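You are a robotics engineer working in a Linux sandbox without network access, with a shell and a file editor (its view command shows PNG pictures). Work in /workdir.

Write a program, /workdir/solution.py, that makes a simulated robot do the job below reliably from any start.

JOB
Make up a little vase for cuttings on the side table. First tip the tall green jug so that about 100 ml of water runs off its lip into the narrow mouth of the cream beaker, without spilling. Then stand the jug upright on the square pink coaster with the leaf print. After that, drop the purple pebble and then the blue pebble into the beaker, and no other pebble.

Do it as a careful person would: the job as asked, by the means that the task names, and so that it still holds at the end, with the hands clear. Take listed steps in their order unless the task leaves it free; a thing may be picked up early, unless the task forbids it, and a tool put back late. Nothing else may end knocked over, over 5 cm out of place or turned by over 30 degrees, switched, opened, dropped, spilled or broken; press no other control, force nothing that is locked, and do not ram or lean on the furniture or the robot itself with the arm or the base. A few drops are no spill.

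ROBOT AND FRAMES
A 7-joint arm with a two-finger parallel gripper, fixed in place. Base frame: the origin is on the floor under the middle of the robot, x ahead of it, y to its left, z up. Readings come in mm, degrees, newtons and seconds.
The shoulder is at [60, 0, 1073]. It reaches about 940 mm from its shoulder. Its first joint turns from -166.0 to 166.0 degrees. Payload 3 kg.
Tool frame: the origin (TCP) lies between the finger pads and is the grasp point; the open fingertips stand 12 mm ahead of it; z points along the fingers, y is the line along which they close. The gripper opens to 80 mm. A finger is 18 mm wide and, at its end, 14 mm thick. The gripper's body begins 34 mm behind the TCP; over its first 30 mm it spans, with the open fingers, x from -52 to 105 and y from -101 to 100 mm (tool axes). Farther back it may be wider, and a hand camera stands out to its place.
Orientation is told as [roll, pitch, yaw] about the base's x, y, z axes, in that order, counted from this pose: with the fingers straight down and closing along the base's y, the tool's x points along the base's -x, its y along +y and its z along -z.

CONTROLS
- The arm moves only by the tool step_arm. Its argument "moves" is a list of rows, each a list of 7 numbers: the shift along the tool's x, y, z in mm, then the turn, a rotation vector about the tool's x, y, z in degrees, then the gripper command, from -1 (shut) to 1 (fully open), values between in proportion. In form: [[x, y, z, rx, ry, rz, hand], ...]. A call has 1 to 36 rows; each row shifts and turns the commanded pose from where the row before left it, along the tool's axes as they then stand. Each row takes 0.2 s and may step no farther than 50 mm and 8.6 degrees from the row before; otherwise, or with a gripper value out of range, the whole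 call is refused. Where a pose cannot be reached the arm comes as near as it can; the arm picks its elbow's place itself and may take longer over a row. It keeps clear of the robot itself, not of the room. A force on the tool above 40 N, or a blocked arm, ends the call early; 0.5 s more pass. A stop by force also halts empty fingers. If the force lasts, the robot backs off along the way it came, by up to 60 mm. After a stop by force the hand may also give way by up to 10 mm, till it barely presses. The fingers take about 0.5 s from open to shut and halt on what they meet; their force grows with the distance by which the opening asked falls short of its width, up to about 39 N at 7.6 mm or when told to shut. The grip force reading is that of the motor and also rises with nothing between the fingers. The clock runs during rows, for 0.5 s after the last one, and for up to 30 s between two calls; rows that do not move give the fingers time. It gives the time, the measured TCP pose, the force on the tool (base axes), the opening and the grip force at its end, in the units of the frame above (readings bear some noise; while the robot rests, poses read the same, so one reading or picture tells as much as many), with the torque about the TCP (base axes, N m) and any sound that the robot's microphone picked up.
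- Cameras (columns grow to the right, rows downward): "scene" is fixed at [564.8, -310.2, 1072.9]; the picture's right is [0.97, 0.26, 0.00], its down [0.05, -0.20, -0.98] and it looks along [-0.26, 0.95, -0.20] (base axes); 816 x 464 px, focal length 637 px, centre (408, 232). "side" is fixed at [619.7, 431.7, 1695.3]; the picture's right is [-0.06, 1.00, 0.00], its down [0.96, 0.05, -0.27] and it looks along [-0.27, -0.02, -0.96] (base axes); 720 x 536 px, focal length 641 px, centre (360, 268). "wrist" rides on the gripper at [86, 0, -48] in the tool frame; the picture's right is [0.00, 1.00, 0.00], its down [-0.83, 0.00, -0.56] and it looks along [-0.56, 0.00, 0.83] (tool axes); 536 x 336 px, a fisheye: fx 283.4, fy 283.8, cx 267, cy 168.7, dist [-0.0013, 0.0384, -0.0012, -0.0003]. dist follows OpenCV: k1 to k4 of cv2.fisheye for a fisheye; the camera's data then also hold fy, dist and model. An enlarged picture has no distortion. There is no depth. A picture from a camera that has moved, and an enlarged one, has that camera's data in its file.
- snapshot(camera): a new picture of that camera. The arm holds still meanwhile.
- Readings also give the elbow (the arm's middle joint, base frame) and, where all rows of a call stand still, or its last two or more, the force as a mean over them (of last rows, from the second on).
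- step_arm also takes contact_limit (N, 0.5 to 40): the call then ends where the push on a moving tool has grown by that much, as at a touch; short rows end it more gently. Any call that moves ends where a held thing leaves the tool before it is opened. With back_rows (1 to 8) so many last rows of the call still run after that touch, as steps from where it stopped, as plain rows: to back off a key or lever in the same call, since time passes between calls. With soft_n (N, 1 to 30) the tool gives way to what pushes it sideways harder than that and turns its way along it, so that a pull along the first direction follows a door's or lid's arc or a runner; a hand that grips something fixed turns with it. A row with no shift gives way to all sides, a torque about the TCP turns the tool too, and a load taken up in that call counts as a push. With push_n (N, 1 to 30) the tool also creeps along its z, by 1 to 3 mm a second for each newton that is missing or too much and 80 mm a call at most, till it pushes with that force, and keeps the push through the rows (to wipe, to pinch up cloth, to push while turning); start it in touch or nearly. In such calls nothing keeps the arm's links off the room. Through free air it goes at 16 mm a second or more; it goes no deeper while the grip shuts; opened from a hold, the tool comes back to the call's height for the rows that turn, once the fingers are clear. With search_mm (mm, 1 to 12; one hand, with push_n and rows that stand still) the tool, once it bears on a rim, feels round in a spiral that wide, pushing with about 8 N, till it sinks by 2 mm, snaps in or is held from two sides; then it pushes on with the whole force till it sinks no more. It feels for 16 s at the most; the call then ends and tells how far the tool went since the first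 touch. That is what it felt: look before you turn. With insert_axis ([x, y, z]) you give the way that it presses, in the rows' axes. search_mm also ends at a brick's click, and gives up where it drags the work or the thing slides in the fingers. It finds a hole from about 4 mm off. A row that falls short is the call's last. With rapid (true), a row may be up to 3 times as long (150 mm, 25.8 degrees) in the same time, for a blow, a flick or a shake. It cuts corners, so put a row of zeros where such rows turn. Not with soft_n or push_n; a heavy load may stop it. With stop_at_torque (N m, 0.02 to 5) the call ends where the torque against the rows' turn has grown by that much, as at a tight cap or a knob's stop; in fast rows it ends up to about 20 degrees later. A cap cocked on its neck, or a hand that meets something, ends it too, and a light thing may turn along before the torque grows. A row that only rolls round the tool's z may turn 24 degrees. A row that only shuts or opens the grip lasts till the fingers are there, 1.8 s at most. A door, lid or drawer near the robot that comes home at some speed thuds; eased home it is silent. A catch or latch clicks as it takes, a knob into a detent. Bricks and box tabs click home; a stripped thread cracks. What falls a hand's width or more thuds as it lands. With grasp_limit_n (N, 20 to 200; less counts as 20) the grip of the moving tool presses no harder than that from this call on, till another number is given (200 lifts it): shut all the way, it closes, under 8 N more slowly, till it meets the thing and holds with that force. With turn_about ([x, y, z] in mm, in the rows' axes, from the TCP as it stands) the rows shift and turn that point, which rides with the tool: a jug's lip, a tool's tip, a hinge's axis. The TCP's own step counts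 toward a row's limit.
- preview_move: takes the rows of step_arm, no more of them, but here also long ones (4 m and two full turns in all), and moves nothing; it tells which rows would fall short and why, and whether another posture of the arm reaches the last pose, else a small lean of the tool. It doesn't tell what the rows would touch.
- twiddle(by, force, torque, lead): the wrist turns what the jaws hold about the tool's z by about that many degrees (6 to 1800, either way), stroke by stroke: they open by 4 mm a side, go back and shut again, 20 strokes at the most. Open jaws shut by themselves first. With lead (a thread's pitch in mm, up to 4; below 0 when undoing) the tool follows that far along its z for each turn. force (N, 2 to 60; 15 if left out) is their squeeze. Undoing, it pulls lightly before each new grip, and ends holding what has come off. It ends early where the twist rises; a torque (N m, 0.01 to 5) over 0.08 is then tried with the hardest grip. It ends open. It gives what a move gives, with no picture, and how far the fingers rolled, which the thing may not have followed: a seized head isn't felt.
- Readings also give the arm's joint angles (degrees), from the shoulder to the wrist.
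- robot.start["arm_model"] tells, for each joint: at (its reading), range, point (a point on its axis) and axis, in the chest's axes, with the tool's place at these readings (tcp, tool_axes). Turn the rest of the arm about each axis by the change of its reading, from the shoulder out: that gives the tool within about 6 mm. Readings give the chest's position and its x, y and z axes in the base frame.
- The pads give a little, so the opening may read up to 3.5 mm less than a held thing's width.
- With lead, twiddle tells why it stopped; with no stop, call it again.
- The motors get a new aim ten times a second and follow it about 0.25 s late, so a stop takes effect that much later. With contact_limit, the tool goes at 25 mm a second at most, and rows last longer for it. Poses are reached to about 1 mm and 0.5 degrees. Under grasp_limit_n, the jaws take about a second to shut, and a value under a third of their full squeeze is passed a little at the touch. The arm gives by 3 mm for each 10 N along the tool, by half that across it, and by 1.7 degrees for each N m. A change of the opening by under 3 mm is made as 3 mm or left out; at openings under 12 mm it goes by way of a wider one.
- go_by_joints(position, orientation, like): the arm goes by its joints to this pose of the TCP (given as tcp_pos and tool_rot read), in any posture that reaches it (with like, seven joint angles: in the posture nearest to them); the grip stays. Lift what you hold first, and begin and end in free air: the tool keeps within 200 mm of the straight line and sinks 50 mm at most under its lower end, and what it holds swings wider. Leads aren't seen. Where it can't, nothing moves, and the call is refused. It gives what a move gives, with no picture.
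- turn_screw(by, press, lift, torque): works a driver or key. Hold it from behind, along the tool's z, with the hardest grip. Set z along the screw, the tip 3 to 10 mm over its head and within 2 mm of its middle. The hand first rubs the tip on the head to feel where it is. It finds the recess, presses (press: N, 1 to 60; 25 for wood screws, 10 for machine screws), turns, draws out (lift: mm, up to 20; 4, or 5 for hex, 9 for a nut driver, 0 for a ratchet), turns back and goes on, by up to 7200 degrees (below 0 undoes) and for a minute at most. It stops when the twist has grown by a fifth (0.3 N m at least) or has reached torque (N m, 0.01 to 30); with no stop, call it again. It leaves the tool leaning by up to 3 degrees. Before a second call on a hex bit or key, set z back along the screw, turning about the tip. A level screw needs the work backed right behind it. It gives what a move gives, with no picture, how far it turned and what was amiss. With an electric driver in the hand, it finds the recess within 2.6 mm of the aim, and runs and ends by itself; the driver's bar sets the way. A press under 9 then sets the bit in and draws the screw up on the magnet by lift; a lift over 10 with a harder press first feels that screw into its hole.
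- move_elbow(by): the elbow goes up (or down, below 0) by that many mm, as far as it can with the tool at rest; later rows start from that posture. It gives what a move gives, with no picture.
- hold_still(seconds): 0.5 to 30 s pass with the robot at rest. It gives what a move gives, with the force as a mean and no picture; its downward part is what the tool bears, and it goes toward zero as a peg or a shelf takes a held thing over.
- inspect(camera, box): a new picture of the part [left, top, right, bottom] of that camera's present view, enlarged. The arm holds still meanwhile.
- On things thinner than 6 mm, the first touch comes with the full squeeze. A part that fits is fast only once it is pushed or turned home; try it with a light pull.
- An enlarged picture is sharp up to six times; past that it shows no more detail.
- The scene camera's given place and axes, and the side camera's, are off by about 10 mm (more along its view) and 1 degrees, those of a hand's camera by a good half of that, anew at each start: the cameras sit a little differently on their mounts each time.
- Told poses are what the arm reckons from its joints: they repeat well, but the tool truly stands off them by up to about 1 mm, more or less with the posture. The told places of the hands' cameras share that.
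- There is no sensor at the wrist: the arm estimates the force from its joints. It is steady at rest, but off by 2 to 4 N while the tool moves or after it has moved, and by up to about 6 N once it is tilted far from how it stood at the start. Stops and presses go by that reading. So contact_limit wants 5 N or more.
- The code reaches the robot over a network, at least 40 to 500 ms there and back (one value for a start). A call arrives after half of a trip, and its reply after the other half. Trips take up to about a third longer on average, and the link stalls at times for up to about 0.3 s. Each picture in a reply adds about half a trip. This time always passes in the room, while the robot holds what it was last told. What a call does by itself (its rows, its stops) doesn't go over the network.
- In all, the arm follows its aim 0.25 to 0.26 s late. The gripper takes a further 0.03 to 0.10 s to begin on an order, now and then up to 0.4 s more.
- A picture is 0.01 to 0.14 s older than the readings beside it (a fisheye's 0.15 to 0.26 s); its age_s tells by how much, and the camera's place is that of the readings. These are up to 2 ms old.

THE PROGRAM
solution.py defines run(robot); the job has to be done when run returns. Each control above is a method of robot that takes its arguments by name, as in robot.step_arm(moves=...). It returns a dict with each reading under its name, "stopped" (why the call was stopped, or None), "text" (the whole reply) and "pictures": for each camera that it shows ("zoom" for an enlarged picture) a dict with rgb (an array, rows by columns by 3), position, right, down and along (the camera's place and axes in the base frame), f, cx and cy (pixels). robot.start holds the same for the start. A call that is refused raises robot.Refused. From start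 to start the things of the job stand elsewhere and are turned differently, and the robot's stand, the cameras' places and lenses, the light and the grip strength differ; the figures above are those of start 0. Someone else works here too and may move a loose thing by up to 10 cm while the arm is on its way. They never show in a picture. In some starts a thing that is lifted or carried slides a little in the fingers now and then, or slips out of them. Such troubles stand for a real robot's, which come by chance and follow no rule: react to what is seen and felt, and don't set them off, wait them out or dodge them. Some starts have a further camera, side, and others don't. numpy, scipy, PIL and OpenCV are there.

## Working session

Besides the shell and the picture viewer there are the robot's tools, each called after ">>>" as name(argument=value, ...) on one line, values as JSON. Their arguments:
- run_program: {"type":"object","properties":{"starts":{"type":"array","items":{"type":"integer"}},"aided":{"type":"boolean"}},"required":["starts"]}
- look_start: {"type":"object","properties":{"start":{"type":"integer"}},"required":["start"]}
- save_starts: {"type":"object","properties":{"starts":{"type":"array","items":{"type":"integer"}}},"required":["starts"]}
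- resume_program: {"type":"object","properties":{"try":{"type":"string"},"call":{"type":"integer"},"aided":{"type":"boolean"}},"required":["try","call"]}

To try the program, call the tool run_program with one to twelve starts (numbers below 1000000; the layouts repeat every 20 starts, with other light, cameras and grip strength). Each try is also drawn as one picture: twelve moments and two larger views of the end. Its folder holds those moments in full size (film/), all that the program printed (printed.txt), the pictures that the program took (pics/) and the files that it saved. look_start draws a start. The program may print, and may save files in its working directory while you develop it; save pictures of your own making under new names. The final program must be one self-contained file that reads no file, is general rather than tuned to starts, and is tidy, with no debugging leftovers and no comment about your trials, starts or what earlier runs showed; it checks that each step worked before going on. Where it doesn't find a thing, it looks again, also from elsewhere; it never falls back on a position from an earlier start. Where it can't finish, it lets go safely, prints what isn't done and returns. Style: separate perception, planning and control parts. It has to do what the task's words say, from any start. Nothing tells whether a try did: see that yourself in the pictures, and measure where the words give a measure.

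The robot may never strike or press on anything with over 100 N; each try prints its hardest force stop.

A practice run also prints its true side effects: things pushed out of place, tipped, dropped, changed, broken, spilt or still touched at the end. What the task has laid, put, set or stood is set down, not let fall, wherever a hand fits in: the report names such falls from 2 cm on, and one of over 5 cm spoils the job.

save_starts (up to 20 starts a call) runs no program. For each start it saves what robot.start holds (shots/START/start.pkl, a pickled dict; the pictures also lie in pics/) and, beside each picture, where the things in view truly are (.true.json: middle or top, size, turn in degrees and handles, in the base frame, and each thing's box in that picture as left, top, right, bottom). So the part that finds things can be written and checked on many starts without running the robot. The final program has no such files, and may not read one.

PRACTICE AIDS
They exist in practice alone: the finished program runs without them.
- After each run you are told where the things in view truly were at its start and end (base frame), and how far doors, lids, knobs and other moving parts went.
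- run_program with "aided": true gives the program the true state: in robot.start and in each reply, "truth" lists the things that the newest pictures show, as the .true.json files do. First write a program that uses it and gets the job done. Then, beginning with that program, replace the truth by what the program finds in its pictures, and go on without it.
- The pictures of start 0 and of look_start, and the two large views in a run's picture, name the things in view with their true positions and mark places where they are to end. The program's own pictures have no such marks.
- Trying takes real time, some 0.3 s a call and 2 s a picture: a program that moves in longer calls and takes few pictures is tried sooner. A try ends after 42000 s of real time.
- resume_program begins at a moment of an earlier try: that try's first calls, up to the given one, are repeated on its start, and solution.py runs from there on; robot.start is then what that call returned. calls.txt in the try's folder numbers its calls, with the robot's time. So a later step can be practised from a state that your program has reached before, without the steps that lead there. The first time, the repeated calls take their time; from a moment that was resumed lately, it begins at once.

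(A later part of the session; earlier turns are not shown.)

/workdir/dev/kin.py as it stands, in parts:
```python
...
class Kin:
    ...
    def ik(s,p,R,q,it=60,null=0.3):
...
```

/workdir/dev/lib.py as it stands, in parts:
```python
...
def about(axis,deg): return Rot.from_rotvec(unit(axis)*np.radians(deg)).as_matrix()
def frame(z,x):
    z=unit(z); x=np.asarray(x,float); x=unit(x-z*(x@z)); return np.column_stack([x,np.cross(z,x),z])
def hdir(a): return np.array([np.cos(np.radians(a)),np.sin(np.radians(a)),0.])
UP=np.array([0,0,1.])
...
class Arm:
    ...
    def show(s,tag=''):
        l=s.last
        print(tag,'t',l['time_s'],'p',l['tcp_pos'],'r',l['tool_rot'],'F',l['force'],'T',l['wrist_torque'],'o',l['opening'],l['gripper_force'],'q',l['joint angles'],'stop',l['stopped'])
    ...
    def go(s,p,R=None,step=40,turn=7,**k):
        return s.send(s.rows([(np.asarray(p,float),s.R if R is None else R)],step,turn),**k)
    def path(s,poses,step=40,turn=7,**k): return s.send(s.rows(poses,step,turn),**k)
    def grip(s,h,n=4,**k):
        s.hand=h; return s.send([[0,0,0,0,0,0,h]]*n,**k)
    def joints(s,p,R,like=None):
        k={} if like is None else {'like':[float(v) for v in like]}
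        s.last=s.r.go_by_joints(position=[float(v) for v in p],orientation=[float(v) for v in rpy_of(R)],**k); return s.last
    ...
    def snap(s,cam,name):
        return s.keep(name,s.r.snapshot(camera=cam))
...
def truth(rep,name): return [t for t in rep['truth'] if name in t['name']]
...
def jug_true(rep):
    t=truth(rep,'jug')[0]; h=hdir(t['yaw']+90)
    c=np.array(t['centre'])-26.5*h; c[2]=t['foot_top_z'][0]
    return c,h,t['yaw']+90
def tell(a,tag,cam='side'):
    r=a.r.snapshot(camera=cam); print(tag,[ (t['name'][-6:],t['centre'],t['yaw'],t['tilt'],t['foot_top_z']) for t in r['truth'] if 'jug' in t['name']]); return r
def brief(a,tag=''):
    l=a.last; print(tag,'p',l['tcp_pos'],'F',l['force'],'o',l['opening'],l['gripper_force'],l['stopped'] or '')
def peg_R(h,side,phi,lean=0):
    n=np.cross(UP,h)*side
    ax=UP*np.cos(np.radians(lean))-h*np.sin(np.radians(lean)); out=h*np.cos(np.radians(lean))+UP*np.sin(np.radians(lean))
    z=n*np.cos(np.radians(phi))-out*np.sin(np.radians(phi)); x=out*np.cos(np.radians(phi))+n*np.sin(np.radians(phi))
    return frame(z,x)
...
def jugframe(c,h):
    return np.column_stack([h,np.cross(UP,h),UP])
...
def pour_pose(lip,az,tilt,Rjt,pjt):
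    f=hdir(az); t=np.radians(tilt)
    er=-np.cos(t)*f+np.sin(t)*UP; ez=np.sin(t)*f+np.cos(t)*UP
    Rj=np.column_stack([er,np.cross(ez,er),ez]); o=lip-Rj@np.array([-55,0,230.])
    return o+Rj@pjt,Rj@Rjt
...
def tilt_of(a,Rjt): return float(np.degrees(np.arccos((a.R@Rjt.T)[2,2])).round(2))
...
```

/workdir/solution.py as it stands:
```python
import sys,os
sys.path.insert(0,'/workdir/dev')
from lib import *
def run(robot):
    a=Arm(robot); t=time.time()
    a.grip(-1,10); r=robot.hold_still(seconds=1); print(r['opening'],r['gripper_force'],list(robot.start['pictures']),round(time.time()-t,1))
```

```bash
cd /workdir; ls -l --time-style=full-iso runs/013_start15/solution.py runs/013_start15/film.png runs/013_start15/pics/0{18,33,36,38,41,45}_zoom.png | cut -c30-
```

```text
724 1970-01-01 00:00:00.000000000 +0000 runs/013_start15/film.png
479 1970-01-01 00:00:00.000000000 +0000 runs/013_start15/pics/018_zoom.png
218 1970-01-01 00:00:00.000000000 +0000 runs/013_start15/pics/033_zoom.png
159 1970-01-01 00:00:00.000000000 +0000 runs/013_start15/pics/036_zoom.png
211 1970-01-01 00:00:00.000000000 +0000 runs/013_start15/pics/038_zoom.png
425 1970-01-01 00:00:00.000000000 +0000 runs/013_start15/pics/041_zoom.png
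437 1970-01-01 00:00:00.000000000 +0000 runs/013_start15/pics/045_zoom.png
214 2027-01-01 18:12:52.692218901 +0000 runs/013_start15/solution.py
```

```bash
cd /workdir; echo ------; cat dev/lib.py; echo ------; cat solution.py; ls runs | tail -30
```

```text
------
import numpy as np, pickle, time, os
from scipy.spatial.transform import Rotation as Rot
R0=np.diag([-1.,1.,-1.])
def unit(v):
    v=np.asarray(v,float); return v/np.linalg.norm(v)
def rot_of(rpy): return Rot.from_euler('xyz',rpy,degrees=True).as_matrix()@R0
def rpy_of(R): return Rot.from_matrix(R@R0.T).as_euler('xyz',degrees=True)
def about(axis,deg): return Rot.from_rotvec(unit(axis)*np.radians(deg)).as_matrix()
def frame(z,x):
    z=unit(z); x=np.asarray(x,float); x=unit(x-z*(x@z)); return np.column_stack([x,np.cross(z,x),z])
def hdir(a): return np.array([np.cos(np.radians(a)),np.sin(np.radians(a)),0.])
UP=np.array([0,0,1.])
CAM_P=np.array([86,0,-48.]); CAM_R=np.column_stack([[0,1,0],[-0.827,0,-0.562],[-0.562,0,0.827]])
def look_pose(eye,target,right):
    a=unit(np.asarray(target,float)-eye); r=np.asarray(right,float); r=unit(r-a*(r@a)); d=np.cross(a,r)
    R=np.column_stack([r,d,a])@CAM_R.T
    R=Rot.from_matrix(R).as_matrix()
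    return np.asarray(eye)-R@CAM_P,R
class Arm:
    def __init__(s,robot):
        s.r=robot; s.last=robot.start; s.hand=1.0; s.log=[]; s.n=0
    @property
    def p(s): return np.array(s.last['tcp_pos'],float)
    @property
    def R(s): return rot_of(s.last['tool_rot'])
    def show(s,tag=''):
        l=s.last
        print(tag,'t',l['time_s'],'p',l['tcp_pos'],'r',l['tool_rot'],'F',l['force'],'T',l['wrist_torque'],'o',l['opening'],l['gripper_force'],'q',l['joint angles'],'stop',l['stopped'])
    def rows(s,poses,step=40,turn=7):
        p,R=s.p,s.R; out=[]
        for p2,R2 in poses:
            rv=Rot.from_matrix(R.T@R2).as_rotvec()
            n=int(max(1,np.ceil(np.linalg.norm(p2-p)/step),np.ceil(np.degrees(np.linalg.norm(rv))/turn)))
            d=(np.asarray(p2)-p)/n
            for i in range(n):
                out.append([*(R.T@d),*np.degrees(rv/n),s.hand]); R=R@Rot.from_rotvec(rv/n).as_matrix()
            p=np.asarray(p2,float)
        return [[float(v) for v in r] for r in out]
    def send(s,rows,**k):
        for i in range(0,len(rows),36):
            s.last=s.r.step_arm(moves=rows[i:i+36],**k)
            if s.last['stopped']: print('STOP',s.last['stopped']); break
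        return s.last
    def go(s,p,R=None,step=40,turn=7,**k):
        return s.send(s.rows([(np.asarray(p,float),s.R if R is None else R)],step,turn),**k)
    def path(s,poses,step=40,turn=7,**k): return s.send(s.rows(poses,step,turn),**k)
    def grip(s,h,n=4,**k):
        s.hand=h; return s.send([[0,0,0,0,0,0,h]]*n,**k)
    def joints(s,p,R,like=None):
        k={} if like is None else {'like':[float(v) for v in like]}
        s.last=s.r.go_by_joints(position=[float(v) for v in p],orientation=[float(v) for v in rpy_of(R)],**k); return s.last
    def keep(s,name,rep):
        pickle.dump(dict(rep),open(name+'.pkl','wb')); return rep
    def snap(s,cam,name):
        return s.keep(name,s.r.snapshot(camera=cam))
    def zoom(s,cam,box,name):
        return s.keep(name,s.r.inspect(camera=cam,box=[int(v) for v in box]))
def project(pic,P):
    d=np.atleast_2d(P)-pic['position']
    x,y,z=d@pic['right'],d@pic['down'],d@pic['along']
    if pic.get('model')=='fisheye':
        r=np.hypot(x,y); th=np.arctan2(r,z); k=pic['dist']; t2=th*th
        td=th*(1+t2*(k[0]+t2*(k[1]+t2*(k[2]+t2*k[3])))); sc=td/np.maximum(r,1e-9)
        return np.stack([pic['cx']+pic['f']*x*sc,pic['cy']+pic.get('fy',pic['f'])*y*sc],-1)
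    return np.stack([pic['cx']+pic['f']*x/z,pic['cy']+pic.get('fy',pic['f'])*y/z],-1)
def truth(rep,name): return [t for t in rep['truth'] if name in t['name']]
def boxof(pic,P,r):
    P=np.asarray(P,float); c=project(pic,P)[0]; s=r*pic['f']/np.linalg.norm(P-pic['position'])
    h,w=pic['rgb'].shape[:2]
    return [max(0,c[0]-s),max(0,c[1]-s),min(w,c[0]+s),min(h,c[1]+s)]
def jug_true(rep):
    t=truth(rep,'jug')[0]; h=hdir(t['yaw']+90)
    c=np.array(t['centre'])-26.5*h; c[2]=t['foot_top_z'][0]
    return c,h,t['yaw']+90
def tell(a,tag,cam='side'):
    r=a.r.snapshot(camera=cam); print(tag,[ (t['name'][-6:],t['centre'],t['yaw'],t['tilt'],t['foot_top_z']) for t in r['truth'] if 'jug' in t['name']]); return r
def brief(a,tag=''):
    l=a.last; print(tag,'p',l['tcp_pos'],'F',l['force'],'o',l['opening'],l['gripper_force'],l['stopped'] or '')
def peg_R(h,side,phi,lean=0):
    n=np.cross(UP,h)*side
    ax=UP*np.cos(np.radians(lean))-h*np.sin(np.radians(lean)); out=h*np.cos(np.radians(lean))+UP*np.sin(np.radians(lean))
    z=n*np.cos(np.radians(phi))-out*np.sin(np.radians(phi)); x=out*np.cos(np.radians(phi))+n*np.sin(np.radians(phi))
    return frame(z,x)
def inhand(a,r):
    t=truth(r,'jug')
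    return [(t['centre'],t['yaw'],t['tilt'],t['foot_top_z']) for t in t]
def jugframe(c,h):
    return np.column_stack([h,np.cross(UP,h),UP])
def jug_capacity(tilt,wall=2.5,floor=4):
    z=np.arange(floor+0.25,230,0.5); r=np.interp(z,[4,82,172,230],[65,62,45,55])-wall
    t=np.radians(tilt); u=(-(55-wall)*np.sin(t)+(230-z)*np.cos(t))/np.maximum(np.sin(t),1e-9)
    s=np.clip(u/r,-1,1); A=r*r*(np.arcsin(s)+s*np.sqrt(1-s*s)+np.pi/2)
    return A.sum()*0.5/1000
def pour_pose(lip,az,tilt,Rjt,pjt):
    f=hdir(az); t=np.radians(tilt)
    er=-np.cos(t)*f+np.sin(t)*UP; ez=np.sin(t)*f+np.cos(t)*UP
    Rj=np.column_stack([er,np.cross(ez,er),ez]); o=lip-Rj@np.array([-55,0,230.])
    return o+Rj@pjt,Rj@Rjt
def grab(a,lift=100):
    from kin import Kin
    robot=a.r; K=Kin(robot.start)
    c,h,ha=jug_true(robot.start)
    R=peg_R(h,-1,45,-27); z=R[:,2]
    g=c+h*84+UP*183+z*1
    a.grip(0.1)
    a.go(np.array([350,250,1120.]))
    q,e,m=K.ik(g-z*70+UP*150,R,[0,45,20,125,90,95,-100])
    a.joints(g-z*70+UP*150,R,q)
    a.go(g-z*70,R); a.go(g,R,step=10)
    a.grip(-1,6); brief(a,'grip')
    Rj=jugframe(c,h); Rjt=Rj.T@a.R; pjt=Rj.T@(a.p-c)
    a.go(a.p+UP*lift,step=8)
    return Rjt,pjt
def tilt_of(a,Rjt): return float(np.degrees(np.arccos((a.R@Rjt.T)[2,2])).round(2))
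def lip_of(a,Rjt,pjt):
    Rj=a.R@Rjt.T; return a.p+Rj@(np.array([-55,0,230.])-pjt)
------
import sys,os
sys.path.insert(0,'/workdir/dev')
from lib import *
def run(robot):
    a=Arm(robot); t=time.time()
    a.grip(-1,10); r=robot.hold_still(seconds=1); print(r['opening'],r['gripper_force'],list(robot.start['pictures']),round(time.time()-t,1))
002_start0
003_start17
004_start0
005_start0
006_start0
007_start0
008_start0
009_start0
010_start0
011_start0
012_start2
013_start15
014_start0
014_start1
014_start15
014_start2
014_start3
014_start35
014_start4
014_start5
014_start6
014_start7
014_start8
014_start9
```

```bash
cd /workdir; cat dev/kin.py; cat dev/last.sh; cat dev/mont.py; ls dev; ls shots/0 shots/0/pics; cat shots/0/pics/*scene.true.json | head -80
```

```text
import numpy as np
from scipy.spatial.transform import Rotation as Rot
def rodr(k,a):
    K=np.array([[0,-k[2],k[1]],[k[2],0,-k[0]],[-k[1],k[0],0]]); return np.eye(3)+np.sin(a)*K+(1-np.cos(a))*K@K
class Kin:
    def __init__(s,start):
        m=start['arm_model']; s.o=np.array(start['chest position'])
        s.at=np.array(m['at']); s.rng=np.array(m['range']); s.pt=np.array(m['point'])+s.o
        s.ax=np.array(m['axis']); s.ax/=np.linalg.norm(s.ax,axis=1)[:,None]
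        s.tcp=np.array(m['tcp'])+s.o; s.R=Rot.from_matrix(np.array(m['tool_axes']).T).as_matrix()
    def fk(s,q):
        R=np.eye(3); t=np.zeros(3); P=[];A=[]
        for i in range(7):
            p=R@s.pt[i]+t; a=R@s.ax[i]; P.append(p); A.append(a)
            M=rodr(a,np.radians(q[i]-s.at[i])); R=M@R; t=M@(t-p)+p
        return R@s.tcp+t,R@s.R,np.array(P),np.array(A)
    def ik(s,p,R,q,it=60,null=0.3):
        q=np.array(q,float); mid=s.rng.mean(1); half=(s.rng[:,1]-s.rng[:,0])/2
        for k in range(it):
            p0,R0,P,A=s.fk(q)
            e=np.r_[(p-p0)/300,Rot.from_matrix(R@R0.T).as_rotvec()]
            J=np.vstack([np.cross(A,p0-P).T/300,A.T])
            Ji=J.T@np.linalg.inv(J@J.T+1e-3*np.eye(6))
            u=(q-mid)/half; g=-null*u**5 if k<it-6 else 0*u
            d=Ji@e+(np.eye(7)-Ji@J)@g
            d*=min(1,0.3/max(1e-9,np.abs(d).max()))
            q=np.clip(q+np.degrees(d),s.rng[:,0],s.rng[:,1])
        p0,R0,P,A=s.fk(q)
        err=np.linalg.norm(p-p0)+np.degrees(np.linalg.norm(Rot.from_matrix(R@R0.T).as_rotvec()))
        return q,err,np.minimum(q-s.rng[:,0],s.rng[:,1]-q).min()
#!/bin/bash
# usage: last.sh cols scale pattern...
d=$(ls -d /workdir/runs/* | tail -1); c=$1; s=$2; shift 2; fs=""
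for p in "$@"; do fs="$fs $(ls $d/$p | grep -v '/000_')"; done
python3 /workdir/dev/mont.py /workdir/tmp/a.png $c $s $fs
import sys,cv2,numpy as np
def mont(files,cols,out,scale=1.0,labels=None):
    ims=[cv2.imread(f) if isinstance(f,str) else f for f in files]
    ims=[cv2.resize(i,None,fx=scale,fy=scale,interpolation=cv2.INTER_AREA if scale<1 else cv2.INTER_CUBIC) for i in ims]
    h=max(i.shape[0] for i in ims); w=max(i.shape[1] for i in ims)
    rows=(len(ims)+cols-1)//cols
    M=np.zeros((rows*h,cols*w,3),np.uint8)
    for k,i in enumerate(ims):
        r,c=divmod(k,cols); i=i.copy()
        cv2.putText(i,str(labels[k] if labels else k),(4,18),0,0.6,(0,255,255),2)
        M[r*h:r*h+i.shape[0],c*w:c*w+i.shape[1]]=i
    cv2.imwrite(out,M)
if __name__=='__main__':
    out,cols,scale=sys.argv[1],int(sys.argv[2]),float(sys.argv[3])
    mont(sys.argv[4:],cols,out,scale,[f.split('/')[-1][:14] if 'shots' not in f else f.split('/')[1] for f in sys.argv[4:]])
__pycache__
kin.py
last.sh
lib.py
mont.py
shots/0:
pics
start.pkl

shots/0/pics:
000_scene.json
000_scene.png
000_scene.true.json
000_side.json
000_side.png
000_side.true.json
000_wrist.json
000_wrist.png
000_wrist.true.json
{"time_s": 0.0, "things": [{"name": "enamel jug", "centre": [512.0, 413.0, 805.0], "size": [130.0, 183.0, 230.0], "yaw": 135.0, "tilt": 0, "foot_top_z": [690.0, 920.0], "box": [487, 230, 624, 455]}, {"name": "stoneware beaker", "centre": [415.0, 521.0, 732.0], "size": [76.0, 72.0, 85.0], "yaw": 84.0, "tilt": 0, "foot_top_z": [690.0, 775.0], "box": [454, 315, 510, 392]}, {"name": "printed coaster", "centre": [647.0, 566.0, 692.0], "size": [95.0, 95.0, 5.0], "yaw": -70.0, "tilt": 0, "foot_top_z": [690.0, 695.0], "box": [620, 373, 707, 408]}, {"name": "polished pebble", "centre": [340.0, 421.0, 699.0],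 "size": [36.0, 27.0, 19.0], "yaw": -94.0, "tilt": 0, "foot_top_z": [690.0, 709.0], "box": [396, 391, 419, 412]}, {"name": "polished pebble", "centre": [286.0, 482.0, 699.0], "size": [36.0, 27.0, 19.0], "yaw": 102.0, "tilt": 0, "foot_top_z": [690.0, 709.0], "box": [374, 367, 394, 386]}]}
```

View /workdir/start0/pics/000_scene.png

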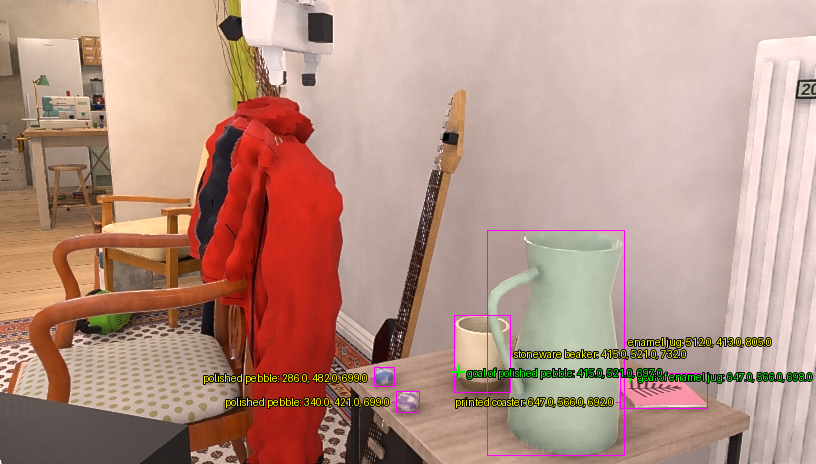

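View /workdir/runs/013_start15/film.png

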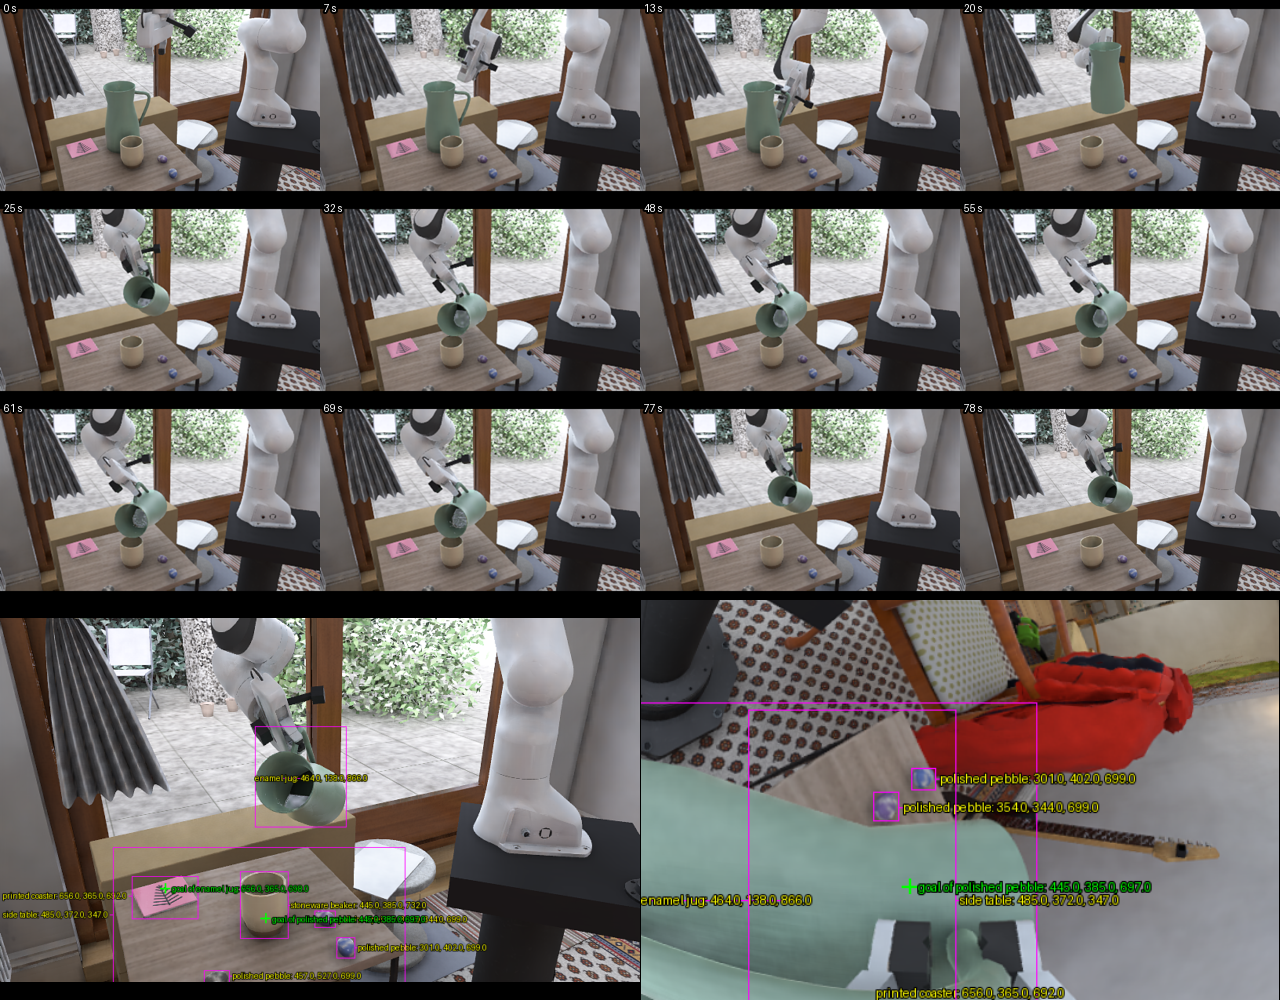

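```bash
cd /workdir; cat runs/013_start15/printed.txt | cut -c1-220 | head -60; cat runs/013_start15/calls.txt | cut -c1-160 | head -80
```

```text
grip p [468.0, 228.1, 873.5] F [-0.6, 1.4, 2.3] o 12.2 20.6 
80 79.53 [ 0.3  1.3 -0.5] 35.9 [0.2, 3.5, -6.0]
82 82.4 [ 0.5 -0.1 -0.8] 42.1 [-1.8, 2.1, -6.6]
83 82.78 [-0.1  0.4  0.4] 44.6 [-2.0, 1.4, -7.2]
84 83.95 [ 0.2 -0.4  0.8] 48.4 [-2.1, 0.7, -7.3]
85 84.92 [ 0.  -0.1 -0.4] 51.8 [-2.0, 0.6, -7.4]
86 85.95 [-0.4 -0.3 -0.2] 55.1 [-1.5, 2.0, -6.3]
87 87.3 [0.8 0.4 0.2] 58.5 [-1.2, 2.2, -5.3]
88 88.14 [-1.1 -0.5  0.4] 61.5 [-1.6, 2.9, -6.2]
89 88.48 [ 0.4  0.8 -0.2] 64.7 [-2.4, 3.2, -6.4]
1 1.7 s step_arm
2 3.0 s step_arm
3 7.0 s go_by_joints
4 8.6 s step_arm
5 10.8 s step_arm
6 12.9 s step_arm
7 16.3 s step_arm
8 19.7 s step_arm
9 25.2 s step_arm
10 28.6 s step_arm
11 31.8 s step_arm
12 35.9 s step_arm
13 36.2 s inspect
14 42.1 s step_arm
15 42.4 s inspect
16 44.6 s step_arm
17 44.9 s inspect
18 48.4 s step_arm
19 48.7 s inspect
20 51.8 s step_arm
21 52.0 s inspect
22 55.1 s step_arm
23 55.4 s inspect
24 58.5 s step_arm
25 58.8 s inspect
26 61.5 s step_arm
27 61.7 s inspect
28 64.7 s step_arm
29 64.9 s inspect
30 68.8 s hold_still
31 69.1 s inspect
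32 72.6 s step_arm
33 76.6 s step_arm
34 76.8 s inspect
35 77.2 s inspect
```

```bash
cd /workdir
cat >> dev/lib.py <<'E'
def slip(a,Rjt,pjt,tag):
    r=a.r.snapshot(camera='side'); t=truth(r,'jug')
    if not t: r=a.r.snapshot(camera='wrist'); t=truth(r,'jug')
    t=t[0]; Rj=a.R@Rjt.T; o=a.p-Rj@pjt; c=o+Rj@np.array([26.5,0,115])
    print(tag,'nom',tilt_of(a,Rjt),'true',t['tilt'],'yaw',t['yaw'],'dc(r,n,z)',(Rj.T@(np.array(t['centre'])-c)).round(1),'o',a.last['opening'],a.last['gripper_force'],'Fz',a.last['force'][2],a.last['stopped'] or '')
    return t
def top_grasp(c,h,s,phi,dz=1,lean=-27):
    R=peg_R(h,-1,phi,lean); return c+h*(71.5+s*0.891)+UP*(189.4-s*0.454)+R[:,2]*dz,R
E
cat > solution.py <<'E'
import sys,os
sys.path.insert(0,'/workdir/dev')
from lib import *
from kin import Kin
def run(robot):
    a=Arm(robot); K=Kin(robot.start); rep=robot.start
    first=True
    for s,phi,dz in [(14,45,1),(21,45,0),(25,32,0),(8,45,0)]:
        c,h,ha=jug_true(rep)
        g,R=top_grasp(c,h,s,phi,dz); z=R[:,2]
        gi=g-h*5*0.891+UP*5*0.454
        if first:
            a.grip(0.1); a.go(np.array([350,250,1120.]))
            q,e,m=K.ik(g-z*70+UP*150,R,[0,45,20,125,90,95,-100]); a.joints(g-z*70+UP*150,R,q); first=False
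        a.path([(gi-z*70,R),(gi,R),(g,R)],step=20)
        a.grip(-1,6)
        Rj=jugframe(c,h); Rjt=Rj.T@a.R; pjt=Rj.T@(a.p-c); p0,R0_=a.p,a.R
        print('--',s,phi,dz); slip(a,Rjt,pjt,'grip')
        a.go(a.p+UP*100,step=12); slip(a,Rjt,pjt,'lift')
        robot.hold_still(seconds=3); slip(a,Rjt,pjt,'wait')
        lip=c-h*110+UP*230
        a.path([pour_pose(lip,ha+180,t,Rjt,pjt) for t in (45,)],turn=4); slip(a,Rjt,pjt,'45')
        a.path([pour_pose(lip,ha+180,t,Rjt,pjt) for t in (60,70,79)],turn=3); slip(a,Rjt,pjt,'79')
        a.last=robot.hold_still(seconds=5); slip(a,Rjt,pjt,'wait')
        a.path([pour_pose(lip,ha+180,t,Rjt,pjt) for t in (60,45)]+[(p0+UP*100,R0_)],turn=4); slip(a,Rjt,pjt,'back')
        a.go(p0,R0_,step=8); a.grip(0.1); a.go(gi-z*70,step=20)
        rep=robot.snapshot(camera='side'); print('end',truth(rep,'jug')[0]['centre'],truth(rep,'jug')[0]['yaw'])
E
```

```text
(no output)
```

>>> run_program(starts=[15], aided=true)

```text
start 15: the program ran to its end; ended at 162 s after 79 calls; force stops 0; side effects: none; picture: runs/015_start15/film.png
truly, at the start (base frame, mm): enamel jug middle [509.0, 268.0, 805.0], turned 135.0 degrees; stoneware beaker middle [445.0, 385.0, 732.0], turned 125.0 degrees; printed coaster middle [656.0, 365.0, 692.0], turned -130.0 degrees; polished pebble middle [354.0, 344.0, 699.0], turned -15.0 degrees; polished pebble middle [301.0, 402.0, 699.0], turned -56.0 degrees; polished pebble middle [457.0, 527.0, 699.0], turned -135.0 degrees
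truly, at the end (base frame, mm): enamel jug middle [508.0, 268.0, 805.0], turned 135.0 degrees; stoneware beaker middle [445.0, 385.0, 732.0], turned 125.0 degrees; printed coaster middle [656.0, 365.0, 692.0], turned -130.0 degrees; polished pebble middle [354.0, 344.0, 699.0], turned -15.0 degrees; polished pebble middle [301.0, 402.0, 699.0], turned -56.0 degrees; side table middle [485.0, 372.0, 347.0], turned -135.0 degrees; polished pebble middle [457.0, 527.0, 699.0], turned -135.0 degrees
e 0 yaw 135.0 dc(r,n,z) [0. 0. 0.] o 12.2 21.7 Fz 3.1 
lift nom 0.51 true 4 yaw 135.0 dc(r,n,z) [ 5.2  0.  -3.8] o 12.9 20.6 Fz -7.1 
wait nom 0.51 true 4 yaw 135.0 dc(r,n,z) [ 5.2  0.  -3.8] o 12.9 20.6 Fz -7.1 
45 nom 43.96 true 44 yaw 135.0 dc(r,n,z) [ 0.7 -1.4 -0.9] o 12.2 21.0 Fz -5.6 
79 nom 79.78 true 72 yaw 135.0 dc(r,n,z) [-7.2  0.1  7.8] o 14.4 21.3 Fz -6.3 
wait nom 79.85 true 72 yaw 135.0 dc(r,n,z) [-7.7 -0.6  7.2] o 14.4 20.6 Fz -6.0 
back nom 0.81 true 4 yaw 135.0 dc(r,n,z) [ 5.  -1.7 -3.2] o 12.9 21.1 Fz -6.4 
end [508.0, 268.0, 805.0] 136.0
-- 21 45 0
/workdir/dev/lib.py:114: RuntimeWarning: invalid value encountered in arccos
  def tilt_of(a,Rjt): return float(np.degrees(np.arccos((a.R@Rjt.T)[2,2])).round(2))
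grip nom nan true 0 yaw 136.0 dc(r,n,z) [-0.  0. -0.] o 12.2 21.2 Fz 4.5 
lift nom 0.39 true 6 yaw 136.0 dc(r,n,z) [ 7.9 -0.4 -6.5] o 13.7 20.3 Fz -5.2 
wait nom 0.39 true 6 yaw 136.0 dc(r,n,z) [ 7.9 -0.4 -6.5] o 13.7 20.3 Fz -5.2 
45 nom 44.78 true 45 yaw 135.0 dc(r,n,z) [1.5 0.1 0.3] o 11.8 21.3 Fz -7.6 
79 nom 79.02 true 75 yaw 136.0 dc(r,n,z) [-2.3 -0.3  3.3] o 12.9 20.7 Fz -7.7 
wait nom 79.36 true 75 yaw 136.0 dc(r,n,z) [-3.5 -0.6  3.8] o 13.3 20.9 Fz -6.6 
back nom 0.81 true 5 yaw 136.0 dc(r,n,z) [ 6.5 -0.2 -4.5] o 13.3 21.4 Fz -5.1 
end [508.0, 268.0, 805.0] 136.0
-- 25 32 0
grip nom nan true 0 yaw 136.0 dc(r,n,z) [0. 0. 0.] o 11.8 21.3 Fz 4.1 
lift nom 0.21 true 9 yaw 135.0 dc(r,n,z) [ 9.9 -0.2 -8.5] o 14.8 20.4 Fz -5.8 
wait nom 0.21 true 9 yaw 135.0 dc(r,n,z) [ 9.9 -0.2 -8.5] o 14.8 20.4 Fz -5.8 
45 nom 44.87 true 45 yaw 135.0 dc(r,n,z) [ 1.3 -0.6 -0.2] o 11.8 21.2 Fz -6.8 
79 nom 79.04 true 76 yaw 136.0 dc(r,n,z) [-2.9 -0.3  3.1] o 12.5 21.0 Fz -8.1 
wait nom 78.99 true 76 yaw 136.0 dc(r,n,z) [-3.   0.   3.2] o 12.9 21.7 Fz -7.6 
back nom 0.68 true 8 yaw 135.0 dc(r,n,z) [ 8.8 -0.4 -8.2] o 14.4 21.4 Fz -4.8 
end [508.0, 268.0, 805.0] 136.0
-- 8 45 0
grip nom 0.0 true 0 yaw 136.0 dc(r,n,z) [-0.7 -0.7 -0. ] o 11.8 21.1 Fz 3.5 
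lift nom 0.09 true 2 yaw 136.0 dc(r,n,z) [ 1.8 -0.  -0.7] o 12.2 21.0 Fz -6.5 
wait nom 0.09 true 2 yaw 136.0 dc(r,n,z) [ 1.8 -0.  -1.7] o 12.2 21.0 Fz -6.5 
45 nom 44.86 true 45 yaw 136.0 dc(r,n,z) [-0.  -0.6  0.1] o 11.8 20.4 Fz -6.6 
79 nom 78.88 true 75 yaw 136.0 dc(r,n,z) [-4.8  0.3  3.9] o 13.3 21.5 Fz -6.4 
wait nom 79.08 true 75 yaw 136.0 dc(r,n,z) [-5.5  0.1  4.6] o 13.3 21.1 Fz -6.4 
back nom 0.35 true 2 yaw 135.0 dc(r,n,z) [ 0.8 -0.8 -0.6] o 12.2 21.0 Fz -6.5 
end [508.0, 268.0, 805.0] 135.0
```

```bash
cd /workdir
sed -i 's/np.arccos((a.R@Rjt.T)\[2,2\])/np.arccos(min(1,(a.R@Rjt.T)[2,2]))/' dev/lib.py
cat > solution.py <<'E'
import sys,os
sys.path.insert(0,'/workdir/dev')
from lib import *
from kin import Kin
def run(robot):
    a=Arm(robot); K=Kin(robot.start); rep=robot.start
    c,h,ha=jug_true(rep)
    # spread test
    R=frame(-UP,hdir(ha))
    a.grip(0.0); a.go(np.array([350,250,1120.]))
    a.go(c+UP*290,R); a.show('above'); a.go(c+UP*215,R,step=15); a.snap('wrist','w_in')
    a.grip(1,6); brief(a,'spread'); tell(a,'spread')
    a.go(a.p,about(UP,70)@R,turn=6); brief(a,'turned'); tell(a,'turned')
    a.go(a.p,R,turn=6); brief(a,'back'); tell(a,'back')
    a.grip(0.0); a.go(c+UP*290,R); rep=tell(a,'out')
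    a.go(np.array([350,250,1120.]))
    first=True
    for s,phi,dz in [(10,45,2.5),(10,45,-2.5),(10,53,0),(10,53,3),(10,37,0),(10,45,0),(10,45,-1)]:
        c,h,ha=jug_true(rep)
        g,R=top_grasp(c,h,s,phi,dz); z=R[:,2]
        if first:
            a.grip(-0.15)
            q,e,m=K.ik(g-z*70+UP*150,R,[0,45,20,125,90,95,-100]); a.joints(g-z*70+UP*150,R,q); first=False
        a.path([(g-z*70,R),(g,R)],step=20); a.go(g,R)
        print('--',s,phi,dz,'err',(R.T@(a.p-g)).round(1))
        a.grip(-1,6)
        Rj=jugframe(c,h); Rjt=Rj.T@a.R; pjt=Rj.T@(a.p-c); p0,R0_=a.p,a.R
        slip(a,Rjt,pjt,'grip')
        a.go(a.p+UP*100,step=12); slip(a,Rjt,pjt,'lift')
        lip=c-h*110+UP*230
        a.path([pour_pose(lip,ha+180,t,Rjt,pjt) for t in (45,60,70,79)],turn=4); slip(a,Rjt,pjt,'79')
        a.path([pour_pose(lip,ha+180,t,Rjt,pjt) for t in (60,45)]+[(p0+UP*100,R0_)],turn=4)
        a.go(p0,R0_,step=10); a.grip(-0.15); a.go(g-z*70,step=20)
        rep=robot.snapshot(camera='side')
E
```

```text
(no output)
```

>>> run_program(starts=[15], aided=true)

```text
start 15: the program ran to its end; ended at 214 s after 108 calls; force stops 0; side effects: none; picture: runs/016_start15/film.png
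truly, at the start (base frame, mm): enamel jug middle [509.0, 268.0, 805.0], turned 135.0 degrees; stoneware beaker middle [445.0, 385.0, 732.0], turned 125.0 degrees; printed coaster middle [656.0, 365.0, 692.0], turned -130.0 degrees; polished pebble middle [354.0, 344.0, 699.0], turned -15.0 degrees; polished pebble middle [301.0, 402.0, 699.0], turned -56.0 degrees; polished pebble middle [457.0, 527.0, 699.0], turned -135.0 degrees
truly, at the end (base frame, mm): enamel jug middle [510.0, 271.0, 805.0], turned 135.0 degrees; stoneware beaker middle [445.0, 385.0, 732.0], turned 125.0 degrees; printed coaster middle [656.0, 365.0, 692.0], turned -130.0 degrees; polished pebble middle [354.0, 344.0, 699.0], turned -15.0 degrees; polished pebble middle [301.0, 402.0, 699.0], turned -56.0 degrees; side table middle [485.0, 372.0, 347.0], turned -135.0 degrees; polished pebble middle [457.0, 527.0, 699.0], turned -135.0 degrees
above t 5.2 p [528.2, 285.6, 979.7] r [-0.2, 0.3, 45.2] F [-2.0, 0.7, -1.7] T [-0.27, -0.3, 0.01] o 39.9 0.0 q [43.4, 6.6, -12.2, 124.6, 1.5, 49.1, -14.9] stop None
spread p [527.6, 287.4, 910.4] F [-3.0, -0.9, 9.4] o 63.8 0.1 
spread [('el jug', [509.0, 269.0, 805.0], 134.0, 0, [690.0, 920.0])]
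turned p [529.1, 287.7, 911.7] F [1.4, 1.6, 9.0] o 65.4 0.0 
turned [('el jug', [540.0, 263.0, 805.0], -157.0, 0, [690.0, 921.0])]
back p [528.1, 287.8, 912.2] F [-2.1, -0.2, 15.0] o 66.1 0.0 
back [('el jug', [509.0, 269.0, 805.0], 134.0, 0, [690.0, 920.0])]
out [('el jug', [509.0, 269.0, 805.0], 134.0, 0, [690.0, 920.0])]
-- 10 45 2.5 err [0.8 0.1 0.2]
grip nom 0.0 true 0 yaw 134.0 dc(r,n,z) [0. 0. 0.] o 12.2 21.0 Fz 3.0 
lift nom 0.41 true 3 yaw 135.0 dc(r,n,z) [ 3.1 -0.9 -1.6] o 12.5 21.3 Fz -6.9 
79 nom 78.72 true 70 yaw 134.0 dc(r,n,z) [-9.1  0.3  8.3] o 14.8 20.9 Fz -5.5 
-- 10 45 -2.5 err [-0.1  0.1 -0.7]
grip nom 0.0 true 0 yaw 135.0 dc(r,n,z) [ 0.7 -0.7 -0. ] o 11.8 21.3 Fz 1.6 
lift nom 0.19 true 2 yaw 136.0 dc(r,n,z) [ 2.9 -0.7 -1.6] o 12.2 20.8 Fz -6.3 
79 nom 78.96 true 76 yaw 135.0 dc(r,n,z) [-3.8 -0.5  3.2] o 12.9 20.9 Fz -5.0 
-- 10 53 0 err [0.  0.2 0.2]
grip nom 0.0 true 0 yaw 135.0 dc(r,n,z) [ 0.7  0.7 -0. ] o 12.2 20.8 Fz 2.2 
lift nom 0.43 true 3 yaw 135.0 dc(r,n,z) [ 4.2  1.1 -2.4] o 12.9 21.0 Fz -6.1 
79 nom 78.85 true 72 yaw 134.0 dc(r,n,z) [-6.1  0.4  6. ] o 14.1 21.1 Fz -7.2 
-- 10 53 3 err [-0.6  0.5  0.9]
grip nom 0.0 true 0 yaw 135.0 dc(r,n,z) [0. 0. 0.] o 12.2 21.4 Fz 1.0 
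lift nom 0.4 true 2 yaw 135.0 dc(r,n,z) [ 3.  -0.4 -1.5] o 12.5 20.9 Fz -5.6 
79 nom 78.67 true 70 yaw 134.0 dc(r,n,z) [-9.3 -0.5  7.8] o 14.8 21.1 Fz -6.4 
-- 10 37 0 err [ 0.2 -0.2 -0.4]
grip nom 0.0 true 0 yaw 135.0 dc(r,n,z) [-0.  0. -0.] o 11.8 20.8 Fz 3.2 
lift nom 0.57 true 3 yaw 135.0 dc(r,n,z) [ 2.8 -1.2 -2.3] o 12.5 21.4 Fz -5.9 
79 nom 78.69 true 72 yaw 136.0 dc(r,n,z) [-7.9  0.3  6.4] o 13.7 21.1 Fz -6.6 
-- 10 45 0 err [-0.4  0.4 -0.1]
grip nom 0.0 true 0 yaw 135.0 dc(r,n,z) [0. 0. 0.] o 12.2 21.5 Fz 1.2 
lift nom 0.63 true 3 yaw 135.0 dc(r,n,z) [ 3.8 -0.  -1.5] o 12.5 21.6 Fz -6.0 
79 nom 78.49 true 73 yaw 135.0 dc(r,n,z) [-6.   0.6  5. ] o 13.7 21.1 Fz -7.8 
-- 10 45 -1 err [-0.3  0.3 -0.1]
grip nom 0.0 true 0 yaw 136.0 dc(r,n,z) [0. 0. 0.] o 12.2 20.8 Fz 1.1 
lift nom 0.28 true 2 yaw 136.0 dc(r,n,z) [ 3.  -0.9 -1.1] o 12.2 20.7 Fz -5.8 
79 nom 78.64 true 75 yaw 136.0 dc(r,n,z) [-3.4  1.3  3.3] o 12.9 21.5 Fz -5.9
```

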